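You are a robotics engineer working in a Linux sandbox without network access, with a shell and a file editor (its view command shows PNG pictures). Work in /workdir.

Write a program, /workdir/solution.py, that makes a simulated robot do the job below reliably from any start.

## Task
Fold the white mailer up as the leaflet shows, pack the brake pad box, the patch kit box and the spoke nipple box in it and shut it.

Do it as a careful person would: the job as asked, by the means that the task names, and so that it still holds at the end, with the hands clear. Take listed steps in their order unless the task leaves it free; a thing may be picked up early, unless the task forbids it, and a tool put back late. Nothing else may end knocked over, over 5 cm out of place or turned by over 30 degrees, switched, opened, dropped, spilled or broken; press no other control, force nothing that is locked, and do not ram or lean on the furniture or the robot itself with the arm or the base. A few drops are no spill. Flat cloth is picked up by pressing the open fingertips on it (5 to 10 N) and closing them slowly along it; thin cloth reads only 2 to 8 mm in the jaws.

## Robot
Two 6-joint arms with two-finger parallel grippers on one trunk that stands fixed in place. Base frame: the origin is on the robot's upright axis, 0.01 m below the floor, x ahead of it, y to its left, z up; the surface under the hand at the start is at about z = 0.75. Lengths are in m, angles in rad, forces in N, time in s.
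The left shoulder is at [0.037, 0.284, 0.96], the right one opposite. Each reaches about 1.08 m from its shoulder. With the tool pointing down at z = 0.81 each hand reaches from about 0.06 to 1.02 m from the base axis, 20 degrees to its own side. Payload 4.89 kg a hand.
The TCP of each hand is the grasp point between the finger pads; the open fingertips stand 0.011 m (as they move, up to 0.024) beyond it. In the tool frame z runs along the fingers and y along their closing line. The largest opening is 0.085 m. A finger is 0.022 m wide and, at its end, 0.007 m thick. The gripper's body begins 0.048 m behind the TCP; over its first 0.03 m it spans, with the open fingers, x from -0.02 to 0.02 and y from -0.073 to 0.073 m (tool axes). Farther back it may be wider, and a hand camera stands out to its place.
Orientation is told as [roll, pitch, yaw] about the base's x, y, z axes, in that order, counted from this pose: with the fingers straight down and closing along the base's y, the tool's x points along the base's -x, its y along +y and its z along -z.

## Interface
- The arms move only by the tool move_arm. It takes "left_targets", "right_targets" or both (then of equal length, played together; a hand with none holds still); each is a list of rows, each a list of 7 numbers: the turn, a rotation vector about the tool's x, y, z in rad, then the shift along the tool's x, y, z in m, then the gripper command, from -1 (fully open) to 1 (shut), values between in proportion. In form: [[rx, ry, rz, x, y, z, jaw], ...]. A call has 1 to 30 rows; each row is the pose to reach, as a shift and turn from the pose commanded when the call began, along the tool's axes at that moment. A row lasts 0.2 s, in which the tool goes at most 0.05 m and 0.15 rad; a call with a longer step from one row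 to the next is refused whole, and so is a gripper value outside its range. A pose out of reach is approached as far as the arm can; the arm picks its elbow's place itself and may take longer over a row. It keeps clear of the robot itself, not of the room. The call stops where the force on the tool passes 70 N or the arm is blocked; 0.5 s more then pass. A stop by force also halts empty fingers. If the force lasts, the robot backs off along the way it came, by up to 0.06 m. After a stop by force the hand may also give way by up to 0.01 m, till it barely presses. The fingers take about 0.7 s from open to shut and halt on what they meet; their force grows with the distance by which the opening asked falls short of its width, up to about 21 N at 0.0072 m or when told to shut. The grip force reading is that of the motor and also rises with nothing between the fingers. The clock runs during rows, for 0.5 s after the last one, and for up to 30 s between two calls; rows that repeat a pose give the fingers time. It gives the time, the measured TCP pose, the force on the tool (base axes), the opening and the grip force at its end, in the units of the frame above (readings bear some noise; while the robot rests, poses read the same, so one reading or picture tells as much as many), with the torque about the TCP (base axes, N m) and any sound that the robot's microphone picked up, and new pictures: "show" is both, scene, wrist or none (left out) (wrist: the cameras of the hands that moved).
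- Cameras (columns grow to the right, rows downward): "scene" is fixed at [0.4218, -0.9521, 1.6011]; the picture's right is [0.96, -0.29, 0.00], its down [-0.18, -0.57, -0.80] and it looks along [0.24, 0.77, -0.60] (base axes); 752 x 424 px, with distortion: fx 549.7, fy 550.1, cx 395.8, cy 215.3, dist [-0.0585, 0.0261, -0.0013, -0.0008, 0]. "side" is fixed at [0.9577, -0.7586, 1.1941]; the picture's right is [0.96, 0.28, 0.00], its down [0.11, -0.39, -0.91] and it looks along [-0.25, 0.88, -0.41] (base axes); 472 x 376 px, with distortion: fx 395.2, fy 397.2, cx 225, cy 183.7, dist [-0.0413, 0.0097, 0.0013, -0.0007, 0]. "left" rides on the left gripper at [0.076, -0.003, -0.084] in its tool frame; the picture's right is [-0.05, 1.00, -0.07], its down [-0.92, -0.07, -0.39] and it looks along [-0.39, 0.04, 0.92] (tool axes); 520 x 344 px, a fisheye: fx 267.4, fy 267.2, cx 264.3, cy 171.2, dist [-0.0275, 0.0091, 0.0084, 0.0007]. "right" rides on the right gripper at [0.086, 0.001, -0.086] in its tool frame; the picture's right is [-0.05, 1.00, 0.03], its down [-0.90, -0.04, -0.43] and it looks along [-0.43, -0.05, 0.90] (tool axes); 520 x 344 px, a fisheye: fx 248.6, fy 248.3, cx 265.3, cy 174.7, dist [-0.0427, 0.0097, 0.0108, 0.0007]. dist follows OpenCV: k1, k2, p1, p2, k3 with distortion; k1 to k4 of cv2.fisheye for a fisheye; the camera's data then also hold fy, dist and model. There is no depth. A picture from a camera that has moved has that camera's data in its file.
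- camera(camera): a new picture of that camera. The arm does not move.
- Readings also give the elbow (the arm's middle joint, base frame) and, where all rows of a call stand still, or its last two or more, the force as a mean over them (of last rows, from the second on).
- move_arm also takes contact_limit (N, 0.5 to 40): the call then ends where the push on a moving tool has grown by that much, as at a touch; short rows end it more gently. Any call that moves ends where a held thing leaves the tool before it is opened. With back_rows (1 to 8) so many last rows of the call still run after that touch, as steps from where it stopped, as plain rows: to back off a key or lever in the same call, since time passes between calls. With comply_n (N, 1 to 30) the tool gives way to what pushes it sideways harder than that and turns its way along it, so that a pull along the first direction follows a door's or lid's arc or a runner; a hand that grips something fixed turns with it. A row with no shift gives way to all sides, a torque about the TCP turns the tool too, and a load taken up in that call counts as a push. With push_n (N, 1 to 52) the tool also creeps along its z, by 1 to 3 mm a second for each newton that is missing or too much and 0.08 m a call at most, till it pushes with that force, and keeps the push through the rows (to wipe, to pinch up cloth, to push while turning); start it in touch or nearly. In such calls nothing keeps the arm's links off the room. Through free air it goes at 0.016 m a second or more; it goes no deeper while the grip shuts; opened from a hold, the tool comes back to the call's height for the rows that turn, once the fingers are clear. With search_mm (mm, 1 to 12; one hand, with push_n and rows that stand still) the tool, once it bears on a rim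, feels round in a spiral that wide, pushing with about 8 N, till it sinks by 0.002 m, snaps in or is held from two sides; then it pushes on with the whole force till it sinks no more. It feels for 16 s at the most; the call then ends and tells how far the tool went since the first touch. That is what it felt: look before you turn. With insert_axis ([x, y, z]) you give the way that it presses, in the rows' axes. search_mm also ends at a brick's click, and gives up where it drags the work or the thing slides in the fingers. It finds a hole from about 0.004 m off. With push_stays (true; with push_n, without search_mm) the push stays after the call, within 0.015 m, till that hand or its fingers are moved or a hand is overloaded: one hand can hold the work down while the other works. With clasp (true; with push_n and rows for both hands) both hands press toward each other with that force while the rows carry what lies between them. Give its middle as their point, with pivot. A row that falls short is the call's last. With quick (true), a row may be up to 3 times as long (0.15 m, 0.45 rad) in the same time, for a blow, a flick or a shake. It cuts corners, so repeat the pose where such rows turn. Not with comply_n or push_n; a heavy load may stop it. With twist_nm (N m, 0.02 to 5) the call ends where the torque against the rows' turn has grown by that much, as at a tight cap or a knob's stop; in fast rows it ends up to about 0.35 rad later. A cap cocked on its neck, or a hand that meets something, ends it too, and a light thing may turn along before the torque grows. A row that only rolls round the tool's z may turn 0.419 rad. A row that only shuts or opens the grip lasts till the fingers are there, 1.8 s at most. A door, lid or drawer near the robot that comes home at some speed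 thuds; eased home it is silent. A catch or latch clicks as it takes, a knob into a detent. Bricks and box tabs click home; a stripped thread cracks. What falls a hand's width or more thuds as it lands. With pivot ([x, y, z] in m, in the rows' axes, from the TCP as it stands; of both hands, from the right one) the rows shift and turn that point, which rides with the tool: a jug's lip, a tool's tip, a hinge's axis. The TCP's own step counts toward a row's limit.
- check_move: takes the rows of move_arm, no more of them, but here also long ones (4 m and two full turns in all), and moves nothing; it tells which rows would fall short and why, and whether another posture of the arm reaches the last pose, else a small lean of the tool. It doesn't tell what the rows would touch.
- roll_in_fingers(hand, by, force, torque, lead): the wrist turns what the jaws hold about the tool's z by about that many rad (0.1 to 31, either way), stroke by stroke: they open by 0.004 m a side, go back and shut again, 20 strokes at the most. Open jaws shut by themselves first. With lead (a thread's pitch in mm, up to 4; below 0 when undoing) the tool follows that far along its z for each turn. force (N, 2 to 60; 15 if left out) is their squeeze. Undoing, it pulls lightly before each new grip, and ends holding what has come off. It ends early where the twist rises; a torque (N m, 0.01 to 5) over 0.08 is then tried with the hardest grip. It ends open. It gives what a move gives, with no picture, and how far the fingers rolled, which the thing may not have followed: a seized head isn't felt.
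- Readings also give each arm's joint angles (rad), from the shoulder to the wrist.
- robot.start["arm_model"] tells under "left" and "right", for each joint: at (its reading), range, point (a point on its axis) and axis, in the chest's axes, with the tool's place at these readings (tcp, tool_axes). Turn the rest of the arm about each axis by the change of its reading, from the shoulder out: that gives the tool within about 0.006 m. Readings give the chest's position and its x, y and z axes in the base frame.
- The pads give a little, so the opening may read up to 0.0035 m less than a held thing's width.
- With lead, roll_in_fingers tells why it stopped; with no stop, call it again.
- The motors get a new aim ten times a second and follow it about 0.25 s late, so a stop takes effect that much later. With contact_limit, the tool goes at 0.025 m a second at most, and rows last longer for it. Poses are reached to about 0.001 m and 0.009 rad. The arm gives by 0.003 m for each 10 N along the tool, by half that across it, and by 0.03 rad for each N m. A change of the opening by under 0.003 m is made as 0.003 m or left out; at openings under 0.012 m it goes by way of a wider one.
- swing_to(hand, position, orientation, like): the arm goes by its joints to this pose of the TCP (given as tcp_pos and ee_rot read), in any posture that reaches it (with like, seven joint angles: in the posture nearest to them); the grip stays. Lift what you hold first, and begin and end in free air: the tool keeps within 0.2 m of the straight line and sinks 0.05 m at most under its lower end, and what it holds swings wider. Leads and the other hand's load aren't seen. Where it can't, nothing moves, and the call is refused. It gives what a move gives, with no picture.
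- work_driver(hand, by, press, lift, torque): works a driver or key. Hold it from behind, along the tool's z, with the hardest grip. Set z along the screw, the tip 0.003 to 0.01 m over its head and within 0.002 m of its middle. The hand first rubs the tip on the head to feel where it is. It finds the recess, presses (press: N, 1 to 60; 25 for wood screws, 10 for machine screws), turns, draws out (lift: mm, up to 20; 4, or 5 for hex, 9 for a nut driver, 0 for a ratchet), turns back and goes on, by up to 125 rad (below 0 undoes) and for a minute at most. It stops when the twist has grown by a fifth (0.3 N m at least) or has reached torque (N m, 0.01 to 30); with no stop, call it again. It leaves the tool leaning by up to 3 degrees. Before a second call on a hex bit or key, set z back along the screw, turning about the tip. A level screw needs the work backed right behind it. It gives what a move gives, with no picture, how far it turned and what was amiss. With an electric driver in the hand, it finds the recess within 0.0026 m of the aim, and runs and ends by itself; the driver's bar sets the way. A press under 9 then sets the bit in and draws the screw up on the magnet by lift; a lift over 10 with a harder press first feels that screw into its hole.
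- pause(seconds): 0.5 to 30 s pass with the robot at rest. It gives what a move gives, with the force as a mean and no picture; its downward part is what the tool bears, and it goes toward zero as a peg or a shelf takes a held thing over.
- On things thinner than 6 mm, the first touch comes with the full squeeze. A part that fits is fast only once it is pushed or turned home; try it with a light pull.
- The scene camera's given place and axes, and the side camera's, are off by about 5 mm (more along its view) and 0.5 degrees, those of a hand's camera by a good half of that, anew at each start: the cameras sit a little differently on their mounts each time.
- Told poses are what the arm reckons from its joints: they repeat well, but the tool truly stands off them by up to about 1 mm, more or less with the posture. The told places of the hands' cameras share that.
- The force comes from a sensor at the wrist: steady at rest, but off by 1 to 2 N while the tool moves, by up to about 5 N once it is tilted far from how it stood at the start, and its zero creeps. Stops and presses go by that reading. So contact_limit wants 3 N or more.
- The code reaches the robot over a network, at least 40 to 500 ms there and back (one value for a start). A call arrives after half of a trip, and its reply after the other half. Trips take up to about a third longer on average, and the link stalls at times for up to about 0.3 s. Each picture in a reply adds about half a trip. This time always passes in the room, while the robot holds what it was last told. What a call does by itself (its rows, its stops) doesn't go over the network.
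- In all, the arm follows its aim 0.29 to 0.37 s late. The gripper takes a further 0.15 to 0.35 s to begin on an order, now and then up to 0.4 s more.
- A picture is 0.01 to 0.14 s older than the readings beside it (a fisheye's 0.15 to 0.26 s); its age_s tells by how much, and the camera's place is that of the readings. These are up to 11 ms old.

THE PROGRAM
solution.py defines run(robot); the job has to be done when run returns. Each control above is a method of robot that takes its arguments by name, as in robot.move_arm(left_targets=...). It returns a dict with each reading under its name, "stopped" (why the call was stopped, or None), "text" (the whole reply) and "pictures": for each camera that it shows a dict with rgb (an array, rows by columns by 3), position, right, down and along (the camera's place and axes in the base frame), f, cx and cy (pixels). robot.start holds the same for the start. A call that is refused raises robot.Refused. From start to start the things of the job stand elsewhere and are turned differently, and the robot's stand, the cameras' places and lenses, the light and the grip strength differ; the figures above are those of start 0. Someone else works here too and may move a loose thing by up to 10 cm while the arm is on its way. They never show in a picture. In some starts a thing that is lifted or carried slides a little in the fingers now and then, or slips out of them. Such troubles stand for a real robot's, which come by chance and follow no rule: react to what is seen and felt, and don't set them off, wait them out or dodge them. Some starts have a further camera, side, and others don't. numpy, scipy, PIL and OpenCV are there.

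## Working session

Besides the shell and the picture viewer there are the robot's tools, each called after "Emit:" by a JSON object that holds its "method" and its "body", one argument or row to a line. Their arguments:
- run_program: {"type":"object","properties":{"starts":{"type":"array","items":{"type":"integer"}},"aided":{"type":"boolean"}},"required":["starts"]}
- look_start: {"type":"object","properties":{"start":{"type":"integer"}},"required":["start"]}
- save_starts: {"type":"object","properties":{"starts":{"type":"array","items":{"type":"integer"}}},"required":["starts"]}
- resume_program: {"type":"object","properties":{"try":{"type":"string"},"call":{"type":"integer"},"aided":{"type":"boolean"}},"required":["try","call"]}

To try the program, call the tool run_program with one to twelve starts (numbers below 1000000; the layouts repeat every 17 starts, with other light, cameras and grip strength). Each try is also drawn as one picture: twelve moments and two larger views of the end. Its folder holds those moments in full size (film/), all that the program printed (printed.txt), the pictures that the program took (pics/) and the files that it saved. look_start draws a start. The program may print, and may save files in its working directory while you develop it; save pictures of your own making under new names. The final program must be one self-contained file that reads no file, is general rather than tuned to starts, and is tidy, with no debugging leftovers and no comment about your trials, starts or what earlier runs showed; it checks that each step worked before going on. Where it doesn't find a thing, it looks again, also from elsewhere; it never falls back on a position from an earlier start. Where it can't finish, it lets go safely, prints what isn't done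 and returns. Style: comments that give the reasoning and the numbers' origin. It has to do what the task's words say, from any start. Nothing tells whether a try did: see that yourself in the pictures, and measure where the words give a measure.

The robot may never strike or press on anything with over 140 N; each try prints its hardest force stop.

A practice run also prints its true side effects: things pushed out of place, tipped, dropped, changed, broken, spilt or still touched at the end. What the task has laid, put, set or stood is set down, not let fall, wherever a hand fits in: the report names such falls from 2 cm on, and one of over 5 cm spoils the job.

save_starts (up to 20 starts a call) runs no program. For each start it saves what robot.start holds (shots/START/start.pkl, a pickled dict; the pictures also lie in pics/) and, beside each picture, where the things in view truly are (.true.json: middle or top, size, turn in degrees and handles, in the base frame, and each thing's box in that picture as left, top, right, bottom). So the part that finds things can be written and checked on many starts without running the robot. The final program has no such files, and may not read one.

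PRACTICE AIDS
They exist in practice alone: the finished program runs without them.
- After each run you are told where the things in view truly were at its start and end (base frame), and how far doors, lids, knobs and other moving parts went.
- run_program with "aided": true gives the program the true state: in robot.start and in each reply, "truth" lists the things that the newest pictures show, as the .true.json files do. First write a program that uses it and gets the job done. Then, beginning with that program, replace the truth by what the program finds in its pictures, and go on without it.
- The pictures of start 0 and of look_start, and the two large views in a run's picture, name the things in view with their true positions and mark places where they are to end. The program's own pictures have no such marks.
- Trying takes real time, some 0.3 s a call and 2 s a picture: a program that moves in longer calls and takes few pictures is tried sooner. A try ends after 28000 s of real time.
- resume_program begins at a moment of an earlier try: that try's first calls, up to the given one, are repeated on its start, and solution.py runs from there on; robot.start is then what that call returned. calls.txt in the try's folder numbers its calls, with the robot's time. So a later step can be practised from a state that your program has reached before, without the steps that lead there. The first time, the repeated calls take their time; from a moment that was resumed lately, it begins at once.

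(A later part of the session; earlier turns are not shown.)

```bash
cd /workdir && sed -n 1,420p src/d_job.py
```

```text
# ---------------------------------------------------------------- the job

def insist(what, act, done, tries=3):
    """Acts until the check is met. act is told which try it is, counted from 0."""
    for attempt in range(tries):
        if done():
            return
        act(attempt)
    if not done():
        raise GiveUp(what + " didn't work")


class Bench:
    """What is known of the things on the table, and the moves that all steps share."""

    def __init__(self, robot):
        self.robot, self.arms = robot, Arms(robot)
        self.mounts = {s: np.zeros(6) for s in SIDE}
        self.whites = {}
        # The middle of the region in which the flat blank is looked for.
        self.mailer = {**dict.fromkeys(PANELS, 0.0), "x": 550, "y": 0, "z": 742, "yaw": 0}
        self.cartons = {}

    def view(self, side):
        picture = self.robot.camera(camera=SIDE[side])["pictures"][SIDE[side]]
        return View(picture, side, self.mounts[side], self.arms.blocks(side))

    def adopt(self, state):
        self.mailer = state
        # The soft pads first bear on a surface 0.8 mm below where the pictures put it.
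        self.arms.origin = vec(state["x"], state["y"], state["z"] - 0.8)
        self.arms.frame = about(UP, state["yaw"])

    def on(self, panel, point, angle=None):
        """Where a point of the flat blank is now, or would be with its panel at this angle."""
        state = {**self.mailer, "x": 0, "y": 0, "z": 0, "yaw": 0}
        if angle is not None:
            state[panel] = angle
        _, axes, origin = mailer_parts(state)[panel]
        return origin + axes @ point

    def park(self, s):
        """Out of the other hand's way, with the whole mailer in view."""
        self.arms.go(s, [(vec(-40, s * 200, 190), tool(s, out=25, spin=60), 85)], within=40)

    def look(self, s, expected=None):
        """Measures the mailer from the hand's parking place.

        expected: {panel: (least, likely, greatest angle)} for the folds just worked.
        """
        expected = expected or {}
        state = {**self.mailer, **{name: angles[1] for name, angles in expected.items()}}
        ranges = {name: angles[::2] for name, angles in expected.items()}
        self.park(s)
        views = [self.view(s)]
        fit = track_mailer(views, state, ranges)
        if fit is None:
            self.arms.go(s, [(vec(-40, s * 150, 260), tool(s, out=10, spin=30), 85)], within=40)
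            fit = track_mailer(views + [self.view(s)], state, ranges)
            self.park(s)
        if fit is None:
            raise GiveUp("the mailer can't be made out")
        self.adopt(fit)

    def find_blank(self):
        """Finds the flat blank, and uses it as a chart to calibrate both hand cameras."""
        for x in (None, 400, 550):
            if x:
                self.adopt({**self.mailer, "x": 550, "y": 0, "yaw": 0})
                for s in SIDE:
                    self.mounts[s][:] = 0
                    self.arms.go(s, [(vec(x - 550, s * 170, 330), tool(s), 85)], within=40)
            views = [self.view(s) for s in SIDE]
            state = search(views, mailer_parts, self.mailer, 260, 10, span(-60, 60, 3.3))
            if self.calibrate(views, state) and self.calibrate(self.circle(), self.mailer):
                return
        raise GiveUp("the mailer can't be found")

    def circle(self):
        """Views from ways far apart, which tell a camera's error from the blank's place."""
        views = []
        for s in SIDE:
            self.park(s)
        for s in SIDE:
            for y, spin in ((50, 110), (20, -45)):
                self.arms.go(s, [(vec(20, s * y, 140), tool(s, spin=spin), 85)], within=40)
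                views.append(self.view(s))
            self.park(s)
            views.append(self.view(s))
        return views

    def calibrate(self, views, state):
        """Fits the blank and the cameras' mounts together; tells whether all views agree."""
        state = refine(views, mailer_parts, state, dict(x=20, y=20, z=15, yaw=5),
                       widths=(6, 4, 2.5, 1.5, 1, 1), calibrate=True)
        parts = mailer_parts(state)
        results = [match([view], parts) for view in views]
        if quality(views, parts) < 0.3 or any(total < 0.25 * count - 10 for total, count in results):
            return False
        self.adopt(state)
        spots = np.array(list(product(span(-40, 200, 20), span(-70, 70, 20), [3])))
        for view in views:
            cells = view.cell(view.project(spots @ self.arms.frame.T + self.arms.origin))
            self.whites[view.hand] = np.median(view.rgb[cells], axis=0) + 1
        return True

    def handy(self, poses, first):
        """The side whose arm reaches all of poses(side), the first one by preference."""
        return next((s for s in (first, -first) if self.arms.reaches(s, poses(s))), first)

    def pin(self, s, pose, force):
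        """Holds the mailer down with the fingertips, from a pose just over it."""
        self.arms.go(s, [(pose[0] + 60 * UP, *pose[1:])], within=5)
        self.arms.go(s, [pose], step=20, within=5)
        self.arms.press(s, force)

    def hold_front(self, s):
        """Pinches the front wall, leaning outward to leave the room over the box free."""
        tip, axes = vec(-57, s * 22, 38), tool(s, out=35, spin=90)
        self.arms.go(s, [backed((tip, axes, 40), 90)], within=5)
        self.arms.go(s, [(tip, axes, 40)])
        self.arms.grip(s, 0)
        self.arms.move(s, [(tip + vec(0.7, 0, -2), axes, 0)], hold=1)    # 5 N onto the table

    def let_go(self, s, gap=None):
        if gap:
            self.arms.grip(s, gap)
        lifted = self.arms.pose(s, 12 * UP)
        self.arms.go(s, [lifted, backed(lifted, 45)], step=20, within=40)


class Folder(Bench):
    """Steps 2 to 5 of the leaflet: walls, ears, side walls and their rolled inner walls.

    A crease keeps a bit over half of the angle that it was bent by, so each fold that has to
    stand by itself is bent far past square.
    """

    def lift_edge(self, s, crease, out, radius, pad, push, force, shrink):
        """Raises a flat panel, under which no finger fits, by friction on its cut edge.

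        A pad pushes the edge toward the crease and follows the edge's arc up to square.
        crease: a point of it; out: from there to the edge; push: the way the pad pushes;
        pad: (touching point from the tip, tool axes, gap); shrink: what the panel bows by.
        """
        arms, (offset, axes, gap) = self.arms, pad
        start = crease + radius * out - offset - 5 * push
        arms.go(s, [(start + 70 * UP, axes, gap), (start + 22 * UP, axes, gap)])
        zero = arms.force(s)
        # The fingertip has to ride on the table, or it slips over the 3 mm edge.
        if arms.feel(s, [(start - 1.5 * UP, axes, gap)], step=3, limit=3):
            if arms.tip(s)[2] > 8:
                return arms.go(s, [arms.pose(s, 70 * UP)], within=40)
            for _ in range(4):
                load = (arms.force(s) - zero)[2]
                if load > 1.5:
                    break
                arms.move(s, [arms.pose(s, 0.35 * (load - 3) * UP)], hold=2)
        arms.move(s, [arms.pose(s, 6 * push)], step=3, hold=2)
        for _ in range(6):
            felt = arms.force(s) - zero
            missing = force + felt @ push + 0.4 * max(felt[2], 0)    # less the table's friction
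            if missing < 1:
                break
            arms.move(s, [arms.pose(s, min(3, 0.3 + missing / 2.5) * push)], hold=2)
        centre, give = arms.pose(s)[0] - radius * out, 0.4 * force   # arms give 0.4 mm per N

        def arc(angle):
            way = out * cos(angle) + UP * sin(angle)
            return centre + (radius - shrink * min(1, angle / 30)) * way + give * (out - way), axes, gap

        arms.move(s, [arc(a) for a in (1, 2, 4, 8, *span(12, 90, 5))], step=9, hold=2)
        arms.move(s, [arc(a) for a in span(85, 50, 7)])              # ease it back
        away = 15 * (out * cos(50) + UP * sin(50))
        arms.go(s, [arms.pose(s, away), arms.pose(s, away + 35 * UP)], step=15, within=40)

    @staticmethod
    def wing_pad(s):
        """The far pad of the open jaws, set square to the rear edge of the lid's wing."""
        axes = about(UP, s * 10) @ tool(s, near=-2.5, spin=90)
        return 42.5 * s * axes[:, 1], axes, 85

    def lift_back(self, s):
        """The back wall comes up with the lid, which is lifted by its wing."""
        self.pin(-s, (vec(-20, s * 25, 9), tool(-s, out=30, spin=90), 0), 30)
        self.lift_edge(s, vec(56.3, s * 103, 0), X, 162.5, self.wing_pad(s),
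                       vec(-cos(19), -s * sin(19), 0), 5.5, -0.5)
        self.let_go(-s)
        self.look(s, {"back": (0, 35, 50), "lid": (-10, 1, 25)})

    def lift_front(self, s):
        self.pin(-s, (vec(10, s * 30, 9), tool(-s, out=30, spin=90), 0), 30)
        self.arms.go(s, [(vec(-130, s * 70, 190), tool(s), 0)], within=40)
        self.lift_edge(s, vec(-56.3, s * 30, 0), -X, 64.7, (11 * X, tool(s), 0), X, 11, 0.5)
        self.let_go(-s)
        self.look(s, {"front": (0, 43, 60)})

    def overbend_back(self, s):
        """Bends the back wall forward to 155 degrees, with the upright lid as a connecting rod."""
        arms, axes = self.arms, tool(s, spin=90)

        def behind(angle):      # the far pad behind the wing's rear edge, 163 mm from the floor
            edge = vec(56.3 + 163 * cos(angle) + 1.5 * sin(angle), s * 110, 163 * sin(angle))
            return edge - vec(42.5, 0, 13.5 + 1.5 * cos(angle)), axes, 85

        def rod(wall, lid=90, gap=0):
            tip = vec(56.3 + 65.1 * cos(wall) + 70 * cos(lid), s * 110,
                      1.5 + 65.1 * sin(wall) + 70 * sin(lid))
            return tip, tool(s, near=lid - 90, spin=90), gap

        first = self.mailer["back"] + 0.6 * self.mailer["lid"] - 7
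        arms.go(s, [backed(behind(first), 110), behind(first)], within=3)
        arms.move(s, [behind(a) for a in span(first, 90, 5)])
        arms.move(s, [arms.pose(s, -12 * UP), (rod(90)[0] - 8 * X, axes, 22)], step=6, hold=1)
        arms.move(s, [rod(90)], step=3, hold=3)
        arms.move(s, [rod(a) for a in (*span(95, 135, 5), *span(137, 155, 2))])
        arms.wait(12)           # the crease creeps while it is held
        # The lid was bent backward meanwhile: a nod forward leaves it leaning just off the box.
        arms.move(s, [rod(a) for a in span(150, 90, 7)] + [rod(90, 100)], hold=2)
        arms.move(s, [rod(90, 85)] + [rod(90, 85, gap) for gap in span(0, 60, 8)], hold=2)
        arms.go(s, [arms.pose(s, 50 * UP), arms.pose(s, vec(-60, s * 50, 55))], within=40)
        self.look(s, {"back": (60, 86, 100), "lid": (-30, -7, 15)})

    def overbend_front(self, s):
        """Pushes the front wall over until its ears meet the side walls, and holds it there."""
        def behind(angle):      # the side of the shut fingers on the wall's outside, near its top
            point = self.on("front", vec(-108, s * 45, -1.5), angle) - 11 * X
            return point + (angle < 90) * 13 * vec(-cos(angle), 0, sin(angle) - 1), tool(s), 0

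        first = max(self.mailer["front"] - 18, 18)
        start = (behind(first)[0] - 3 * X, tool(s), 0)
        self.arms.go(s, [backed(start, 90), start], within=3)
        self.arms.move(s, [behind(a) for a in (*span(first, 135, 7.5), *span(138, 150, 3))])
        self.arms.wait(15)
        self.arms.go(s, [behind(a) for a in span(140, 60, 10)] + [backed(behind(60), 70)], within=40)
        self.look(s, {"front": (40, 85, 100)})

    def raise_walls(self):
        def rear_poses(s):
            offset, axes, gap = self.wing_pad(s)
            return [(vec(228, s * 105, z) - offset, axes, gap) for z in (70, 0)]

        m = self.mailer
        s = self.handy(rear_poses, LEFT if m["y"] + 175 * sin(m["yaw"]) > 0 else RIGHT)
        insist("lifting the back wall", lambda _: self.lift_back(s), lambda: self.mailer["back"] > 18)
        insist("lifting the front wall", lambda _: self.lift_front(s), lambda: self.mailer["front"] > 25)
        # The holder moves out to a side wall, for the two walls now sweep over the floor.
        self.pin(-s, (vec(0, -s * 190, 7), tool(-s, out=15, spin=90), 85), 25)
        insist("raising the back wall", lambda _: self.overbend_back(s), lambda: self.mailer["back"] > 76)
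        insist("raising the front wall", lambda _: self.overbend_front(s), lambda: self.mailer["front"] > 72)
        self.let_go(-s)
        self.park(-s)

    def fold_ear(self, s, end, attempt):
        """Sweeps an ear inward with the side of the shut fingers, 38 mm from its crease."""
        name = f"{SIDE[s]} {END[end]} ear"

        def behind(angle):
            tip = self.on(name, vec(74.3 if end == BACK else -91.3, s * 128, -12.5), angle) - 1.5 * UP
            # Under the lid's wing the hand leans out, and swings round to the front as it goes.
            share = np.clip((angle - 25) / 125, 0, 1)
            return tip, tool(s, 40 - 20 * share, 0, 90, 90 * share) if end == BACK else tool(s), 0

        if end == BACK:
            start = (behind(0)[0] + 25 * X, *behind(0)[1:])
            self.arms.go(s, [backed(start, 130), start], within=3)
        else:
            self.arms.go(s, [backed(behind(-20), 70), behind(-20)], within=3)
        self.arms.move(s, [behind(a) for a in span(-10, 160 + 4 * attempt, 10)], hold=10)
        self.arms.move(s, [behind(a) for a in span(150, 60, 10)])
        self.arms.go(s, [backed(behind(60), 85)], within=40)
        self.look(s, {**self.leaning(), name: (0, 87, 110)})

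    def leaning(self):
        """How the back wall and the lid may stand after a push."""
        return {"back": (62, self.mailer["back"], 95), "lid": (-25, self.mailer["lid"], 20)}

    def fold_ears(self, s):
        for end in END:
            name = f"{SIDE[s]} {END[end]} ear"
            insist("folding the " + name, lambda attempt: self.fold_ear(s, end, attempt),
                   lambda: self.mailer[name] > 74)

    def side_angles(self, s, outer, top, inner):
        return {f"{SIDE[s]} outer": outer, f"{SIDE[s]} top": top, f"{SIDE[s]} inner": inner}

    def lift_side(self, s):
        def lift(_):
            self.lift_edge(s, vec(0, s * 93.4, 0), s * Y, 134.4, (-11 * s * Y, tool(s, spin=90), 0),
                           -s * Y, 5, 1.5)
            self.look(s, self.side_angles(s, (0, 36, 57), (0, 7, 30), (0, 1, 9)))

        insist(f"lifting the {SIDE[s]} wall", lift, lambda: self.mailer[f"{SIDE[s]} outer"] > 20)

    def erect_back(self, s):
        """Pushes the back wall upright by the lid's wing: a leaning wall lifts its ears, and
        the side walls can't roll over them."""
        def behind(x, z):
            return vec(x - 42.5, s * 110, z), tool(s, spin=90), 85

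        def push(attempt):
            clear = self.on("lid", vec(215, 0, 0))[0] + 22
            self.arms.go(s, [behind(clear, 200), behind(clear, 140)], within=5)
            self.arms.move(s, [behind(48 - 5 * attempt, 140)], step=10, hold=5 + 20 * attempt)
            self.arms.move(s, [behind(95, 140)], step=5)
            self.arms.go(s, [behind(95, 200)], within=40)
            self.mailer["back"] = 85
            self.look(s, self.leaning())

        insist("setting the back wall upright", push, lambda: self.mailer["back"] > 83.5)

    def roll_side(self, s):
        """Stands a side wall up and rolls its inner wall over the ears, between open jaws."""
        arms, gap = self.arms, 52

        def inner_finger_at(y, z):      # its back pushes the wall's outer face
            return vec(-3, s * (y + 7 + gap / 2), z), tool(s), gap

        def raising(angle):
            return inner_finger_at(94.9 + 138 * cos(angle), 134 * sin(angle) - 13.5)

        def tipping(angle):             # 47 mm up the inner wall; two creases share the bend
            return inner_finger_at(93.4 - 6.9 * sin(angle / 2) - 47 * sin(angle) + 1.5 * cos(angle),
                                   66.4 + 6.9 * cos(angle / 2) + 47 * cos(angle) + 1.5 * sin(angle))

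        first = self.mailer[f"{SIDE[s]} outer"] - 6
        arms.go(s, [backed(raising(first), 110), raising(first)], within=3)
        arms.move(s, [raising(a) for a in span(first, 90, 5)])
        arms.move(s, [tipping(a) for a in span(0, 90, 7.5)])
        # The jaws sink astride the wall, the outer finger beside it, and close on the way.
        sinking = [(vec(-3, s * (94.5 - 0.4 * g), z), tool(s), g)
                   for z, g in ((60, 52), (35, 50), (25, 46), (18, 38), (15, 30))]
        if not arms.feel(s, sinking, step=4, limit=18):
            arms.move(s, [(vec(-3, s * (95 - g / 2), 19.5 - 0.15 * g), tool(s), g)
                          for g in span(28, 10, 1.5)], hold=2)
            arms.grip(s, 0)
        rolled = arms.gap(s) < 13
        arms.grip(s, 30 if rolled else gap)
        arms.go(s, [arms.pose(s, 70 * UP)], within=5)
        return rolled

    def seat_side(self, s):
        """Presses on the wall's top until the tabs click into the floor's slots."""
        arms = self.arms
        arms.go(s, [(vec(-3, s * 87, 80), tool(s), 0)] * 4)
        arms.move(s, [(vec(-3, s * 87, 59), tool(s), 0)], step=2, hold=3)   # about 17 N
        arms.go(s, [arms.pose(s, 50 * UP)], within=40)

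    def latched(self, s):
        outer, top, inner = (self.mailer[name] for name in self.side_angles(s, 0, 0, 0))
        return outer > 85 and top + inner > 165

    def close_side(self, s):
        def roll(_):
            self.erect_back(s)
            self.arms.heard = ""
            if self.roll_side(s):
                self.seat_side(s)
            if "click" in self.arms.heard:
                angles = self.side_angles(s, (75, 90, 93), (87, 90, 93), (87, 90, 93))
            else:
                angles = self.side_angles(s, (30, 52, 93), (0, 40, 93), (0, 55, 99))
            self.look(s, {**angles, **self.leaning()})

        insist(f"rolling the {SIDE[s]} wall in", roll, lambda: self.latched(s))

    def fold_tray(self):
        """While one hand works on its own side, the other one holds the front wall."""
        self.raise_walls()
        for s, steps in ((LEFT, [self.fold_ears]), (RIGHT, [self.fold_ears, self.lift_side]),
                         (LEFT, [self.lift_side, self.close_side]), (RIGHT, [self.close_side])):
            self.hold_front(-s)
            self.look(s, {"front": (84, 90, 96), **self.leaning()})
            for step in steps:
                step(s)
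            self.let_go(-s, 35)
            self.look(-s, {"front": (70, 88, 96), **self.leaning()})


class Packer(Bench):
    """Sets the cartons side by side on the floor, lengthwise from front to back."""

    def local(self, carton):
        """A carton's x, y and turn in the mailer's frame; the turn between -90 and 90."""
        x, y, _ = self.arms.frame.T @ (vec(carton["x"], carton["y"], 0) - self.arms.origin)
        return x, y, (carton["yaw"] - self.mailer["yaw"] + 90) % 180 - 90

    def level(self, point):
        """The height of what a carton at this point lies on: the mailer's floor or the table."""
        inside = point is not None and self.inside(dict(x=point[0], y=point[1], yaw=0))
        return self.mailer["z"] + 3 * inside

    def inside(self, carton):
        x, y, _ = self.local(carton)
        return abs(x) < 56 and abs(y) < 90

    def spot(self, s, names):
        """Looks for cartons from where the hand is; tells whether all of them were seen."""
        view = self.view(s)
        found = {name: find_carton(view, self.whites[s], name, self.level) for name in names}
        self.cartons.update({name: carton for name, carton in found.items() if carton})
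        return all(found.values())

    def survey(self, names):
        """Looks over the table from one place after another until these cartons are found."""
        for name in names:
            self.cartons.pop(name, None)
        for (x, y), s in product(((20, 290), (-20, 40), (150, 290), (-90, 290), (20, 420)), SIDE):
            missing = [name for name in names if name not in self.cartons]
            if not missing:
                return
            # Beside the mailer the places go by the base's axes, however the mailer is turned.
            frame = self.arms.frame.T if y > 100 else np.eye(3)
            pose = frame @ vec(x, s * y, 260), frame @ tool(s), 85
            if self.arms.reaches(s, [pose]):
                self.arms.go(s, [self.arms.pose(s, 70 * UP), pose], within=40)
                self.spot(s, missing)
                self.arms.go(s, [(vec(-40, s * 200, 260), *pose[1:])], within=40)
                self.park(s)
        missing = [name for name in names if name not in self.cartons]
```

```bash
cd /workdir && sed -n 420,690p src/d_job.py
```

```text
        missing = [name for name in names if name not in self.cartons]
        if missing:
            raise GiveUp("can't find the " + " or the ".join(missing))

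    def grasp_pose(self, s, carton):
        """A pose astride the carton's width that the arm reaches, or None.

        The wrist leans 8 degrees toward the camera, which later keeps it off the open lid.
        """
        x, y, turn = self.local(carton)
        tip = vec(x, y, 5 + carton["z"] - self.mailer["z"])
        swing = (s * turn + 120) % 180 - 120        # camera to the front or to the outside
        for near, extra in ((8, 0), (0, 0), (8, -180 * np.sign(swing))):
            pose = tip, tool(s, near=near, swing=swing + extra), carton["width"] + 14
            if self.arms.reaches(s, [(tip + 90 * UP, *pose[1:]), pose]):
                return pose
        return None

    def squeeze(self, s, width):
        """Closes on a carton with 3 to 6 N, since these cartons may cave in from 10 N on.

        That takes steps finer than the jaws make, so each goes by way of a wider opening.
        """
        gap = width + 2
        while gap > width - 5:
            self.arms.move(s, [self.arms.pose(s, gap=gap + 4.5)] * 3 + [self.arms.pose(s, gap=gap)], hold=2)
            force = self.arms.reading[SIDE[s] + "_grip_force"]
            if force >= 3:
                return True
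            gap -= 0.35 if force > 0.6 else 0.7
        return False

    def pick(self, s, name):
        """Takes hold of a carton, looking again from close by since it may have been moved."""
        arms = self.arms
        for height in (95, 28):
            pose = self.grasp_pose(s, self.cartons[name])
            if pose is None or (height < 50 and np.linalg.norm((pose[0] - arms.tip(s))[:2]) > 20):
                return False
            arms.go(s, [(pose[0] + height * UP, *pose[1:])], within=height / 20)
            if not self.spot(s, [name]):
                del self.cartons[name]
                return False
        pose = self.grasp_pose(s, self.cartons[name])
        if pose is None or np.linalg.norm((pose[0] - arms.tip(s))[:2]) > 6 or arms.feel(s, [pose]):
            return False
        return self.squeeze(s, self.cartons[name]["width"])

    def place(self, s, y):
        """Carries the held carton in over the side wall and sets it down by touch."""
        arms = self.arms
        tip, axes, gap = arms.pose(s)
        square = tool(s, near=np.degrees(np.arccos(min(1, -axes[2, 2]))))
        path = [(tip + 10 * UP, axes, gap)]
        if abs(tip[0]) > 56 or abs(tip[1]) > 90:
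            path = [(tip + 30 * UP, axes, gap)]
            if tip[0] > 0:                          # round the lid's wing
                path += [(vec(tip[0], s * max(s * tip[1], 255), 35), axes, gap),
                         (vec(0, s * 255, 35), square, gap)]
            path += [(vec(0, s * 160, 90), square, gap), (vec(2, y, 90), square, gap)]
        if not arms.move(s, path, step=25, hold=1, laden=True):
            arms.anchor(s)
            arms.move(s, [(vec(2, y, 16), square, gap), (vec(2, y, 6.5), square, gap)],
                      step=5, laden=True, contact_limit=3.5)

    def release(self, s):
        """Opens the jaws just enough to come free, and rises to see what lies below."""
        arms = self.arms
        arms.grip(s, min(arms.pose(s)[2] + 5, 85))
        rise = max(98 - arms.pose(s)[0][2], 0) * UP
        arms.go(s, [arms.pose(s, 0.2 * rise), arms.pose(s, rise), arms.pose(s, rise, 85)], step=15, within=5)

    def push_aside(self, s, carton, y):
        """Slides a carton along the floor: open jaws are too wide to set it near a wall."""
        x, now, _ = self.local(carton)
        way = np.sign(y - now)

        def finger(middle, z):
            return vec(np.clip(x, -8, 6), middle - way * (carton["width"] / 2 + 7), z), tool(s, near=8), 0

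        self.arms.go(s, [finger(now - 5 * way, 98), finger(now - 5 * way, 28)])
        if not self.arms.feel(s, [finger(now - 5 * way, 8)]):
            self.arms.feel(s, [finger(y, 8)], step=4, limit=6)
        back = self.arms.pose(s, -4 * way * Y)
        self.arms.go(s, [back, (back[0] + 90 * UP, back[1], 0), (back[0] + 90 * UP, back[1], 85)], within=5)

    def stow(self, name, y):
        """Brings one carton to its place on the floor, whatever happens to it on the way."""
        s = None
        for _ in range(9):
            if name not in self.cartons:
                if s:
                    self.park(s)
                self.survey([name])
            carton = self.cartons[name]
            x, now, turn = self.local(carton)
            if s is None or (not self.inside(carton) and s * now < 0):
                if s:
                    self.park(s)
                s = LEFT if now > 0 else RIGHT
            straight = self.inside(carton) and abs(turn) < 12 and x - carton["length"] / 2 > -49
            if straight and abs(now - y) < (2.5 if y else 9):
                return self.look(s)
            if straight and y and np.sign(y - now) == np.sign(y):
                self.push_aside(s, carton, y)
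            else:
                if self.pick(s, name):
                    self.place(s, np.clip(y, -16, 16))
                self.release(s)
            if not self.spot(s, [name]):
                self.cartons.pop(name, None)
        raise GiveUp(f"packing the {name} didn't work")

    def pack(self):
        left, right, middle = CARTONS
        self.survey(list(CARTONS))
        # The outer two leave room for the last carton and a finger on either side of it.
        room = self.cartons[middle]["width"] / 2 + 10
        self.stow(left, room + self.cartons[left]["width"] / 2)
        self.stow(right, -room - self.cartons[right]["width"] / 2)
        self.stow(middle, 0)


class Shutter(Bench):
    """Steps 6 and 7 of the leaflet: wings and flap bent, lid shut with the flap inside."""

    @staticmethod
    def on_lid(opening, point):
        """A point given from the lid's hinge, x out of its top and z along it, with the lid
        open by this angle."""
        return vec(56.8, 0, 66.6) + about(Y, opening - 90) @ point

    def opening(self):
        return 180 - self.mailer["back"] - self.mailer["lid"]

    def flap_grip(self, s, opening, angle, gap=0):
        tip = self.on_lid(opening, vec(0, s * 25, 109.5) + about(Y, -angle) @ (15 * UP))
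        return tip, about(Y, opening - 90 - angle) @ tool(s, out=30, spin=90), gap

    def bend_flap(self, s):
        """Bends the flap by 120 degrees only: its spring against the front wall is all that
        keeps the lid shut. The lid tips back meanwhile to keep the wrist off the table."""
        arms, opening = self.arms, self.opening()
        start = self.flap_grip(s, opening, self.mailer["flap"], 40)
        arms.go(s, [arms.pose(s, 90 * UP), backed(start, 75)], within=5)
        arms.go(s, [start])
        arms.grip(s, 0)
        arms.move(s, [self.flap_grip(s, opening + (128 - opening) * a / 120, a)
                      for a in span(self.mailer["flap"], 120, 7)], hold=3)
        arms.move(s, [self.flap_grip(s, 128 - 38 * k, 120 - 54 * k) for k in span(0, 1, 0.12)])
        arms.grip(s, 30)
        arms.go(s, [backed(arms.pose(s), 65)], within=40)
        self.look(s, {"lid": (-30, -8, 10), "flap": (0, 63, 90)})

    def bend_wing(self, s, attempt):
        """Turns a wing inward by its tip, then folds it onto the lid between the jaws."""
        arms, name = self.arms, SIDE[s] + " wing"
        lid = about(Y, self.opening() - 90)
        crease = self.on_lid(self.opening(), vec(0, s * 82.1, 48))
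        out, inward, axes, gap = s * Y, -lid[:, 0], lid @ tool(s, out=62, spin=90), 42

        def way(angle):
            return out * cos(angle) + inward * sin(angle)

        def pinching(angle, gap=0):
            return crease + 15 * way(angle), about(np.cross(out, inward), angle) @ axes, gap

        def pushing(angle):             # the back of the front finger on the wing's outside
            return crease + 42 * way(angle) - 1.5 * way(angle + 90) - (gap / 2 + 7) * inward + 5 * out, axes, gap

        def astride(depth, gap):        # the rear finger stays on the lid's outside
            return crease - depth * out + (gap / 2 - 3) * inward, axes, gap

        arms.go(s, [(vec(40, s * 220, 200), tool(s, out=50, spin=90), 40)], within=40)
        if self.mailer[name] < 30:
            arms.go(s, [backed(pinching(0, 40), 75), pinching(0, 40)])
            arms.grip(s, 0)
            arms.move(s, [pinching(a) for a in span(0, 85, 7)], hold=2)
            arms.move(s, [pinching(a) for a in span(85, 48, 7)])
            arms.grip(s, 30)
            arms.go(s, [backed(pinching(48, 30), 65)], within=40)
        arms.go(s, [backed(pushing(20), 30), pushing(25)])
        arms.move(s, [pushing(a) for a in span(30, 95, 7)])
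        # A last gap of 15 mm bends it by 163 degrees, from which it springs back to square.
        arms.move(s, [astride(*p) for p in ((15, 40), (28, 36), (36, 26), (38, 15 - 5 * attempt))],
                  step=5, hold=4)
        arms.move(s, [astride(38, gap)], step=4, hold=1)
        arms.go(s, [backed(astride(38, gap), 90)], step=10, within=40)
        self.look(s, {"lid": (-30, self.mailer["lid"], 10), name: (0, 91, 108)})

    def close_lid(self, s):
        """Forks the corner of lid and flap with open jaws. The rear finger lowers the lid, and
        the front one tucks the flap under, so that its tip clears the front wall."""
        arms, gap = self.arms, 52

        def lid_point(opening, setback):
            return self.on_lid(opening, vec(1.5, s * 25, 109.5 - setback))

        def pressing(opening, setback, near=0, gap=gap):
            tip = lid_point(opening, setback) - gap / 2 * vec(cos(near), 0, sin(near))
            return tip, tool(s, near=near, spin=90), gap

        def forking(opening, angle):    # the front finger 28 mm down the flap
            across, _, along = about(Y, -angle) @ vec(1.5, 0, 28) - 1.5 * X
            slant = np.degrees(np.arcsin(-across / gap))
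            return pressing(opening, gap * cos(slant) - along, slant - opening)

        opening = self.opening()
        start = pressing(opening + 5, 13, gap=85)
        arms.go(s, [arms.pose(s, 70 * UP), backed(start, 90), start])
        arms.move(s, [pressing(a, np.interp(a, (38, 85), (26, 13)), np.interp(a, (38, 70), (-9, 0)), 85)
                      for a in span(opening, 38, 5)])
        arms.move(s, [pressing(38, 26, -9, g) for g in span(85, gap, 5)], hold=1)
        # The tip passes the wall with the lid 31 degrees open, if bent by more than 106.
        arms.move(s, [forking(38, a) for a in span(self.mailer["flap"], 116, 4)])
        arms.move(s, [forking(a, np.interp(a, (19, 26), (108, 116))) for a in span(38, 19, 2)])
        arms.move(s, [pressing(19, 20)], step=5)
        arms.feel(s, [pressing(a, 20) for a in span(19, -4, 2)], limit=8)
        arms.wait(5)
        arms.go(s, [arms.pose(s, 20 * UP)], step=3, within=40)
        arms.go(s, [arms.pose(s, 50 * UP)], within=40)

    def shut(self):
        def flap_poses(s):
            return [backed(self.flap_grip(s, 100, 0), 75), self.flap_grip(s, 128, 120),
                    backed(self.flap_grip(s, 90, 66), 65)]

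        first = self.handy(flap_poses, LEFT)
        for s in (first, -first):
            self.hold_front(-s)
            self.look(s, {"lid": (-30, self.mailer["lid"], 15)})
            insist("bending the flap", lambda _: self.bend_flap(s), lambda: self.mailer["flap"] > 45)
            insist(f"bending the {SIDE[s]} wing", lambda attempt: self.bend_wing(s, attempt),
                   lambda: self.mailer[SIDE[s] + " wing"] > 87)
            self.let_go(-s, 35)
            self.look(-s)
        s = self.handy(lambda s: [(vec(45, s * 25, 250), tool(s, spin=90), 85)], LEFT)
        # Two fingertips on the side wall's outer edge hold the box and leave the lid its way.
        self.pin(-s, (vec(0, -s * 96, 72), tool(-s, out=30, spin=90), 75), 14)
        self.close_lid(s)
        self.let_go(-s)
        self.park(-s)
        self.look(s, {"lid": (0, 90, 93), "flap": (45, 88, 110)})
        if self.opening() > 4:
            raise GiveUp("the lid doesn't stay shut")


class Job(Folder, Packer, Shutter):
    def withdraw(self):
        """Lets go of everything and raises both hands."""
        for s in SIDE:
            self.arms.anchor(s)
            self.arms.grip(s, min(self.arms.gap(s) + 15, 85))
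            self.arms.feel(s, [backed(self.arms.pose(s), 100)], limit=20)


def run(robot):
    job = Job(robot)
    steps = [("finding the mailer", job.find_blank), ("folding it", job.fold_tray),
             ("packing it", job.pack), ("shutting it", job.shut)]
    for index, (_, step) in enumerate(steps):
        try:
            step()
        except (GiveUp, robot.Refused) as reason:
            print(f"Stopped, because {reason}. Not done:", ", ".join(name for name, _ in steps[index:]))
            job.withdraw()
            return
    print("The mailer is folded, packed and shut.")
```

```bash
cd /workdir && cat src/b_view.py && cat harness.py mk.py last.sh
```

```text
# ---------------------------------------------------------------- seeing

class View:
    """One picture of a hand's fisheye camera, prepared for matching edges."""

    BINS = 12                   # directions of edges, 15 degrees apart

    def __init__(self, picture, hand, mount, blocks):
        self.picture, self.hand, self.mount = picture, hand, mount
        self.rgb = np.ascontiguousarray(picture["rgb"][..., :3], np.uint8)
        # Logarithms make contrast independent of exposure. Hue counts for more than
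        # brightness, since wood grain and shadows change only the latter.
        r, g, b = np.log(self.rgb.astype(np.float32) + 20).transpose(2, 0, 1)
        self.tones = np.dstack([(r + g + b) / 3, 1.5 * (r - g), 1.5 * ((r + g) / 2 - b)])
        covered = (cv2.blur(self.rgb.max(2), (5, 5)) < 8).astype(np.uint8)   # beyond the lens
        for block in blocks:
            ahead = block[(block - self.eye()[0]) @ self.eye()[1][:, 2] > 5]
            if len(ahead):
                outline = cv2.convexHull(self.project(ahead).astype(np.int32))
                cv2.fillConvexPoly(covered, outline, 1)
        covered[[0, -1]] = covered[:, [0, -1]] = 1
        self.clear = cv2.dilate(covered, np.ones((7, 7), np.uint8)) == 0
        self.maps = {}

    def eye(self, mount=None):
        """The camera's place and axes, corrected by its mount's shift and turn."""
        mount = self.mount if mount is None else mount
        axes = np.array([self.picture[k] for k in ("right", "down", "along")], float).T
        place = 1000 * np.array(self.picture["position"]) + axes @ mount[:3]
        return place, axes @ about(mount[3:], 1)

    def project(self, points, mount=None):
        place, axes = self.eye(mount)
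        local, p = (points - place) @ axes, self.picture
        radius = np.hypot(local[..., 0], local[..., 1]) + 1e-9
        angle = np.arctan2(radius, local[..., 2])
        scale = angle * np.polyval([*p["dist"][3::-1], 1], np.minimum(angle, 1.5) ** 2) / radius
        return local[..., :2] * scale[..., None] * (p["f"], p["fy"]) + (p["cx"], p["cy"])

    def ground(self, pixel, height):
        """Where a pixel's ray meets a level plane, and how many mm a pixel spans there."""
        p, (place, axes) = self.picture, self.eye()
        way = (np.asarray(pixel) - (p["cx"], p["cy"])) / (p["f"], p["fy"])
        angle = radius = np.hypot(*way) + 1e-9
        for _ in range(5):
            angle = radius / np.polyval([*p["dist"][3::-1], 1], angle ** 2)
        ray = axes @ vec(*way * np.sin(angle) / radius, np.cos(angle))
        distance = (height - place[2]) / min(ray[2], -0.01)
        return place + distance * ray, distance / p["f"]

    def cell(self, pixels):
        rows, columns = self.clear.shape
        return (np.clip(np.rint(pixels[..., 1]), 0, rows - 1).astype(int),
                np.clip(np.rint(pixels[..., 0]), 0, columns - 1).astype(int))

    def unhidden(self, parts, points):
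        """Which of the parts' edge points should show."""
        place, free = self.eye()[0], telling(parts)
        for slab, axes, origin in parts.values():
            inverse = np.linalg.inv(axes)
            free[free] = ~slab.hides(inverse @ (place - origin), (points[free] - origin) @ inverse.T)
        return free

    def edge_map(self, slack):
        """For each direction and pixel: how surely such an edge runs within slack pixels."""
        if slack in self.maps:
            return self.maps[slack]
        layers = []
        if slack == 0:
            u, v = np.meshgrid(*[np.arange(-7, 8)] * 2)
            for angle in np.arange(self.BINS) * 180 / self.BINS:
                along, across = u * cos(angle) + v * sin(angle), v * cos(angle) - u * sin(angle)
                kernel = across * np.exp(-across ** 2 / 2 - along ** 2 / 18)
                slope = cv2.filter2D(self.tones, -1, kernel / (kernel * across).sum())
                layers.append(np.sqrt((slope ** 2).sum(2)))
            strongest = np.max(layers, axis=0)
            # An edge counts as far as it stands out from the noise and from its surroundings.
            level = 0.006 + np.median(strongest[self.clear]) + cv2.blur(strongest, (11, 11))
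            layers = [(g / (strongest + 1e-9)) ** 2 * g ** 3 / (g ** 3 + level ** 3) for g in layers]
        else:
            disc = cv2.getStructuringElement(cv2.MORPH_ELLIPSE, (2 * slack + 1,) * 2)
            for layer in self.edge_map(0):
                near = cv2.GaussianBlur(cv2.dilate(layer, disc), (0, 0), slack / 2)
                layers.append(near - cv2.blur(near, (41, 41)) - 0.1)   # less what chance gives
        self.maps[slack] = np.array(layers, np.float32) * self.clear
        return self.maps[slack]

    def support(self, points, seconds, slack):
        """For each point of an edge: above 0 if the picture shows it, below if not."""
        pixels = self.project(points)
        way = self.project(seconds) - pixels
        bins = np.rint(np.arctan2(way[..., 1], way[..., 0]) / np.pi * self.BINS).astype(int)
        return self.edge_map(slack)[(bins % self.BINS, *self.cell(pixels))]

    def crossings(self, pixels, normals, reach):
        """The edges that cross each pixel's normal: their offsets and weights."""
        offsets = np.arange(-reach - 2, reach + 3)
        tangents = normals[:, ::-1] * (1, -1)
        profile = 0
        for along in range(-3, 4):
            grid = (pixels + along * tangents)[:, None] + offsets[:, None] * normals[:, None]
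            profile += cv2.remap(self.tones, grid.astype(np.float32), None, cv2.INTER_LINEAR,
                                 borderMode=cv2.BORDER_REPLICATE) / 7
        slope = np.linalg.norm(profile[:, 2:] - profile[:, :-2], axis=2) / 2
        before, peak, after = slope[:, :-2], slope[:, 1:-1], slope[:, 2:]
        found = (peak > before) & (peak >= after)
        shift = found * (after - before) / np.maximum(2 * (2 * peak - before - after), 1e-9)
        level = 0.012 + 0.3 * slope.max(1, keepdims=True)
        return offsets[2:-2] + shift, found * peak ** 3 / (peak ** 3 + level ** 3)


def match(views, parts, slack=1):
    """How well the pictures bear out these parts' edges: the sum and the number of points."""
    points, seconds = edges_of(parts)
    total = count = 0
    for view in views:
        free = view.unhidden(parts, points)
        support = view.support(points[free], seconds[free], slack)
        total, count = total + support.sum(), count + np.count_nonzero(support)
    return total, count


def search(views, shape, state, reach, step, turns, bonus=None):
    """A shape's best place on a grid round its present one, for the given turns about z."""
    shifts = np.array(list(product(span(-reach, reach, step), span(-reach, reach, step), [0])))
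    best, slack = (-np.inf,), int(np.ceil(step / 2.5))
    for yaw in state["yaw"] + turns:
        parts = shape({**state, "yaw": yaw})
        points, seconds = edges_of(parts)
        scores = 0
        for view in views:
            chosen = np.flatnonzero(view.unhidden(parts, points))[::len(points) // 400 + 1]
            scores += view.support(points[chosen] + shifts[:, None],
                                   seconds[chosen] + shifts[:, None], slack).sum(1)
            if bonus:
                scores += bonus(parts, shifts)
        best = max(best, (scores.max(), *shifts[scores.argmax(), :2], yaw))
    return {**state, "x": state["x"] + best[1], "y": state["y"] + best[2], "yaw": best[3]}


def refine(views, shape, state, spreads, widths=(3, 2, 1.3, 1), calibrate=False):
    """Draws a shape's edges onto the nearest ones in the pictures, by least squares.

    spreads: the entries of the state that may change, and by about how much.
    widths: how near, in pixels, an edge has to be to count, round by round.
    calibrate: also correct the cameras' mounts, which are off by about 3 mm and 0.3 degrees.
    """
    prior, state, keys = state, dict(state), list(spreads)
    mounts = {view.hand: view.mount for view in views} if calibrate else {}
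    stiffness = np.array([*spreads.values(), *[3, 3, 3, 0.3, 0.3, 0.3] * len(mounts)]) ** -2.0
    for width in widths:
        parts = shape(state)
        points, seconds = edges_of(parts)
        nudged = [edges_of(shape({**state, key: state[key] + 0.1}))[0] for key in keys]
        slopes, offsets, weights = [], [], []
        for view in views:
            free = view.unhidden(parts, points) & view.clear[view.cell(view.project(points))]
            if not free.any():
                continue
            pixels = view.project(points[free])
            normals = (view.project(seconds[free]) - pixels)[:, ::-1] * (-1, 1)
            normals /= np.linalg.norm(normals, axis=1, keepdims=True) + 1e-9
            moved = [view.project(p[free]) for p in nudged]
            moved += [view.project(points[free], mount + nudge) if hand == view.hand else pixels
                      for hand, mount in mounts.items() for nudge in 0.1 * np.eye(6)]
            slopes.append(((np.array(moved) - pixels) * normals).sum(2).T / 0.1)
            offset, weight = view.crossings(pixels, normals, int(3 * width) + 2)
            offsets.append(offset)
            weights.append(weight)
        if not slopes:
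            break
        slopes, offsets, weights = map(np.vstack, (slopes, offsets, weights))
        strayed = np.hstack([[state[key] - prior[key] for key in keys], *mounts.values()])
        change = np.zeros(len(stiffness))
        for _ in range(12):
            pull = weights * np.exp(-0.5 * ((offsets - (slopes @ change)[:, None]) / width) ** 2)
            total = pull.sum(1) + 1e-9
            aim = (pull * offsets).sum(1) / total
            trust = total / (total + 0.3) / (2 * width) ** 2
            change = np.linalg.solve((slopes.T * trust) @ slopes + np.diag(stiffness),
                                     slopes.T @ (trust * aim) - stiffness * strayed)
        for key, value in zip(keys, change):
            state[key] += value
        for mount, value in zip(mounts.values(), change[len(keys):].reshape(-1, 6)):
            mount += value
    return state


def quality(views, parts):
    """The mean support of the edges in view: about 0.5 for a true fit, under 0.2 for a false one."""
    total, count = match(views, parts)
    return total / (count + 10)


def track_mailer(views, state, ranges):
    """The mailer's state from its expected one, or None if it isn't seen.

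    ranges: the folds that were just worked, each with the least and greatest angle to try.
    """
    spreads = {name: 6 if name in ranges else 2 for name in PANELS if name != "floor"}
    spreads.update(x=6, y=6, yaw=3)
    fits = []
    # First where it should be; then as far off as someone may have moved it.
    for reach, step, turn in ((12, 3, 4), (120, 6, 36)):
        fit = search(views, mailer_parts, state, reach, step, span(-turn, turn, step / 3))
        for _, (name, ends) in product(range(2), ranges.items()):
            fit = max(({**fit, name: angle} for angle in span(*ends, 3)),
                      key=lambda trial: match(views, mailer_parts(trial), 2)[0])
        fit = refine(views, mailer_parts, fit, spreads)
        fits.append((quality(views, mailer_parts(fit)), fit))
        if fits[-1][0] > 0.33:
            break
    grade, fit = max(fits, key=lambda pair: pair[0])
    return fit if grade > 0.22 else None


# For each carton: its hue in degrees, the least saturation, and its usual length and width.
CARTONS = {"brake pad box": (3, 0.45, 82, 41),
           "patch kit box": (135, 0.25, 70, 42),
           "spoke nipple box": (220, 0.25, 55, 40)}


def carton_parts(state):
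    """A carton lying flat, as its coloured part and the part under its white stripe."""
    axes = about(UP, state["yaw"]) * (state["length"], state["width"], state["height"])
    middle = vec(state["x"], state["y"], state["z"] + state["height"] / 2)
    return {"colour": (CUBE, axes * (1, 0.66, 1), middle - 0.17 * axes[:, 1]),
            "stripe": (CUBE, axes * (1, 0.34, 1), middle + 0.33 * axes[:, 1])}


def find_carton(view, white, name, level):
    """A carton's state, or None. white: the card's colour; level(point): the height it lies at."""
    hue, least, length, width = CARTONS[name]
    smooth = cv2.GaussianBlur(view.rgb, (0, 0), 1)
    hsv = cv2.cvtColor((smooth / white).astype(np.float32), cv2.COLOR_RGB2HSV)
    off_hue = np.abs((hsv[..., 0] - hue + 180) % 360 - 180)
    # Red has wood and the orange shirt for neighbours, so its band of hues is narrow.
    coloured = ((off_hue < (16 if hue < 30 else 35)) & (hsv[..., 1] > least)
                & (smooth.max(2) > 20) & view.clear)
    top = np.array(list(product(span(-0.4, 0.4, 0.2), (-0.3, 0, 0.3), [0.5])))

    def painted(parts, shifts):
        """How much more of the colour lies where it belongs than on the stripe, 0 to 1."""
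        colour, stripe = (coloured[view.cell(view.project(top @ axes.T + origin + shifts[:, None]))]
                          for _, axes, origin in parts.values())
        return colour.mean(1) - stripe.mean(1)

    blobs = cv2.morphologyEx(coloured.astype(np.uint8), cv2.MORPH_CLOSE, np.ones((5, 5), np.uint8))
    _, _, stats, centres = cv2.connectedComponentsWithStats(blobs)
    fits = [(0.4, None)]
    for blob in 1 + np.argsort(-stats[1:, cv2.CC_STAT_AREA])[:4]:
        point, scale = view.ground(centres[blob], level(None) + 16)
        if not (scale < 3 and 200 < stats[blob, cv2.CC_STAT_AREA] * scale ** 2 < 6000):
            continue
        fit = dict(x=point[0], y=point[1], z=level(point), yaw=0, length=length, width=width, height=16)
        fit = search([view], carton_parts, fit, 27, 3, np.arange(0, 360, 6),
                     lambda parts, shifts: 40 * painted(parts, shifts))
        fit = refine([view], carton_parts, fit, dict(x=5, y=5, yaw=5, length=5, width=2.5, height=1))
        parts = carton_parts(fit)
        fits.append((quality([view], parts) + 0.3 * painted(parts, np.zeros((1, 3)))[0], fit))
    return max(fits, key=lambda pair: pair[0])[1]



# ======== development harness
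import pickle,builtins,sys,time as _time
np.set_printoptions(precision=1,suppress=True,linewidth=200)
_log=open('log.txt','w')
def log(*a): builtins.print(*a,file=_log,flush=True)
LONG={'front':'front wall','back':'back wall','lid':'lid','flap':'tuck flap'}
for _h in SIDE.values(): LONG.update({_h+' front ear':_h+' front ear',_h+' back ear':_h+' back ear',_h+' wing':_h+' lid wing',_h+' outer':_h+' outer wall',_h+' top':_h+' wall top',_h+' inner':_h+' inner wall'})
def sh(k): return {'front':'F','back':'B','lid':'Lid','flap':'T'}.get(k) or ''.join(w[0] for w in k.split()[:-1])+k.split()[-1][0].upper()
FLAT={**{k:0. for k in PANELS},'x':550.,'y':0.,'z':741.,'yaw':0.}
#TRUESTATE
class Spy:
    def __init__(o,r): o.r=r; o.start=r.start; o.Refused=r.Refused; o.n=OFFSET; o.T={}; o.old={}; o.pics=[]; o.states={}; o.upd(r.start)
    def upd(o,r):
        o.seen=[t['name'] for t in r.get('truth') or []]; o.T.update({t['name']:t for t in r.get('truth') or []})
    def __getattr__(o,k):
        def f(**kw):
            j=o.job; o.states[o.n]=pickle.dumps((j.mailer,j.mounts,j.whites,j.cartons,j.arms.aims))
            r=getattr(o.r,k)(**kw); o.n+=1
            if k!='check_move': o.upd(r)
            return r
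        return f
    def changes(o):
        a=o.job.arms; d={sh(k):round(o.T['white mailer '+v]['now']) for k,v in LONG.items() if 'white mailer '+v in o.seen}
        out=[f'{k}={v}' for k,v in d.items() if abs(o.old.get(k,0)-v)>1]; o.old.update({k:v for k,v in d.items() if abs(o.old.get(k,0)-v)>1})
        for k in('white mailer',*CARTONS):
            if k in o.seen:
                t=o.T[k]; v=vec(*np.array(t['centre'])*1000,t['yaw'],t['tilt'])
                if k in o.old and np.abs(v-o.old[k]).max()>1.5: out.append(f"{k[:5]}={np.round(a.frame.T@(v[:3]-a.origin)).astype(int)}{(v[3]-o.job.mailer['yaw']+90*(k!='white mailer'))%180-90:.0f}/{v[4]:.0f}"); o.old[k]=v
                o.old.setdefault(k,v)
        return ' '.join(out)
def where():
    f=sys._getframe(2)
    while f.f_code.co_name in('go','feel','grip','press','_move','look','spot','view','_look'): f=f.f_back
    return f'{f.f_code.co_name}:{f.f_lineno}'
_m=Arms.move
def _move(a,s,*p,**k):
    r=_m(a,s,*p,**k)
    log(f"[{SPY.n}|{a.reading['time']:.0f}] {where()} {SIDE[s][0]}{a.tip(s)} F{a.force(s)} g{a.gap(s):.1f}/{a.reading[SIDE[s]+'_grip_force']:.0f}",SPY.changes(),a.reading.get('heard') or '',('STOP '+a.reading['text'].split('hand): ')[-1][:40]) if r else '')
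    return r
Arms.move=_move
_v=Bench.view
def _view(j,s):
    v=_v(j,s); v.index=len(SPY.pics); SPY.pics.append(dict(n=SPY.n,tag=where(),hand=s,pic=v.picture,blocks=j.arms.blocks(s),truth=dict(SPY.T),seen=SPY.seen,mount=j.mounts[s],white=j.whites.get(s),mailer=dict(j.mailer))); return v
Bench.view=_view
_t=track_mailer
def track_mailer(views,state,ranges,*more):
    t0=_time.time(); fit=_t(views,state,ranges,*more); SPY.pics[-1].update(prior=state,ranges=ranges,fit=fit,views=[v.index for v in views])
    msg=f"  LOOK {SPY.n} {where()} {_time.time()-t0:.0f}s "+(f"q{quality(views,mailer_parts(fit)):.2f} "+' '.join(f'{sh(k)}={fit[k]:.0f}' for k in ranges)+f" d{vec(*[fit[k]-state[k] for k in('x','y','yaw')])}" if fit else 'NONE')
    if SPY.seen:
        tr=truestate(SPY.T,state['z'],fit or state,SPY.seen); SPY.pics[-1]['true']=tr
        if fit: msg+=f" ERR{vec(*[fit[k]-tr[k] for k in('x','y','yaw')])} "+' '.join(f'{sh(k)}:{fit[k]:.0f}/{tr[k]:.0f}' for k in LONG if abs(fit[k]-tr[k])>2.5)
        if USE_TRUTH: fit=tr
    log(msg); return fit
_c=find_carton
def find_carton(view,white,name,level,*more):
    fit=_c(view,white,name,level,*more); K=('x','y','yaw','length','width'); j=SPY.job
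    msg=f"  SPOT {SPY.n} {name[:5]} "+(f"{vec(*j.local(fit),fit['length'],fit['width'])}" if fit else 'NONE')
    if name in SPY.seen:
        t=SPY.T[name]; c=np.array(t['centre'])*1000; tr=dict(x=c[0],y=c[1],z=level(c),yaw=t['yaw'],length=t['size'][0]*1000,width=t['size'][1]*1000,height=16)
        if fit: e=vec(*[fit[k]-tr[k] for k in K]); e[2]=(e[2]+90)%180-90; msg+=f' ERR{e}'
        else: msg+=f' true {vec(*j.local(tr))}'
        if USE_TRUTH and (not fit or np.abs(e).max()>3): fit=tr
    elif USE_TRUTH: fit=None
    log(msg); return fit
_J=Job.__init__
def _init(j,r):
    _J(j,r); r.job=j
    if RESUME:
        m,j.mounts,j.whites,j.cartons,j.arms.aims=pickle.loads(RESUME); j.adopt(m)
Job.__init__=_init
_run=run
def run(robot):
    global SPY
    SPY=Spy(robot)
    try: main(SPY)
    finally: pickle.dump(SPY.pics,open('pics.pkl','wb')); pickle.dump(SPY.states,open('states.pkl','wb'))
def main(robot): _run(robot)
# usage: mk.py final | mk.py T|V [run call "code"]
import sys,pickle,py_compile
src=''.join(open(f'src/{f}.py').read() for f in('a_geom','b_view','c_arms','d_job'))
if sys.argv[1]!='final':
    dv=open('dv.py').read(); ts=dv[dv.index('def truestate'):]
    src+=f"\nUSE_TRUTH={sys.argv[1]=='T'}; OFFSET=0; RESUME=None\n"+open('harness.py').read().replace('#TRUESTATE',ts)
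    if len(sys.argv)>4:
        n=int(sys.argv[3]); src+=f"OFFSET={n}; RESUME={pickle.load(open(f'runs/{sys.argv[2]}/states.pkl','rb'))[n]!r}\n"
    if len(sys.argv)>2: src+="def main(robot):\n    j=Job(robot); a=j.arms\n"+''.join('    '+l+'\n' for l in sys.argv[-1].split('\n'))
open('solution.py','w').write(src); py_compile.compile('solution.py',doraise=True)
d=$(ls -dt runs/* | sed -n ${1:-1}p); echo $d; cut -c1-${W:-230} $d/log.txt | sed 's/  */ /g; s/\[ /[/g'
```

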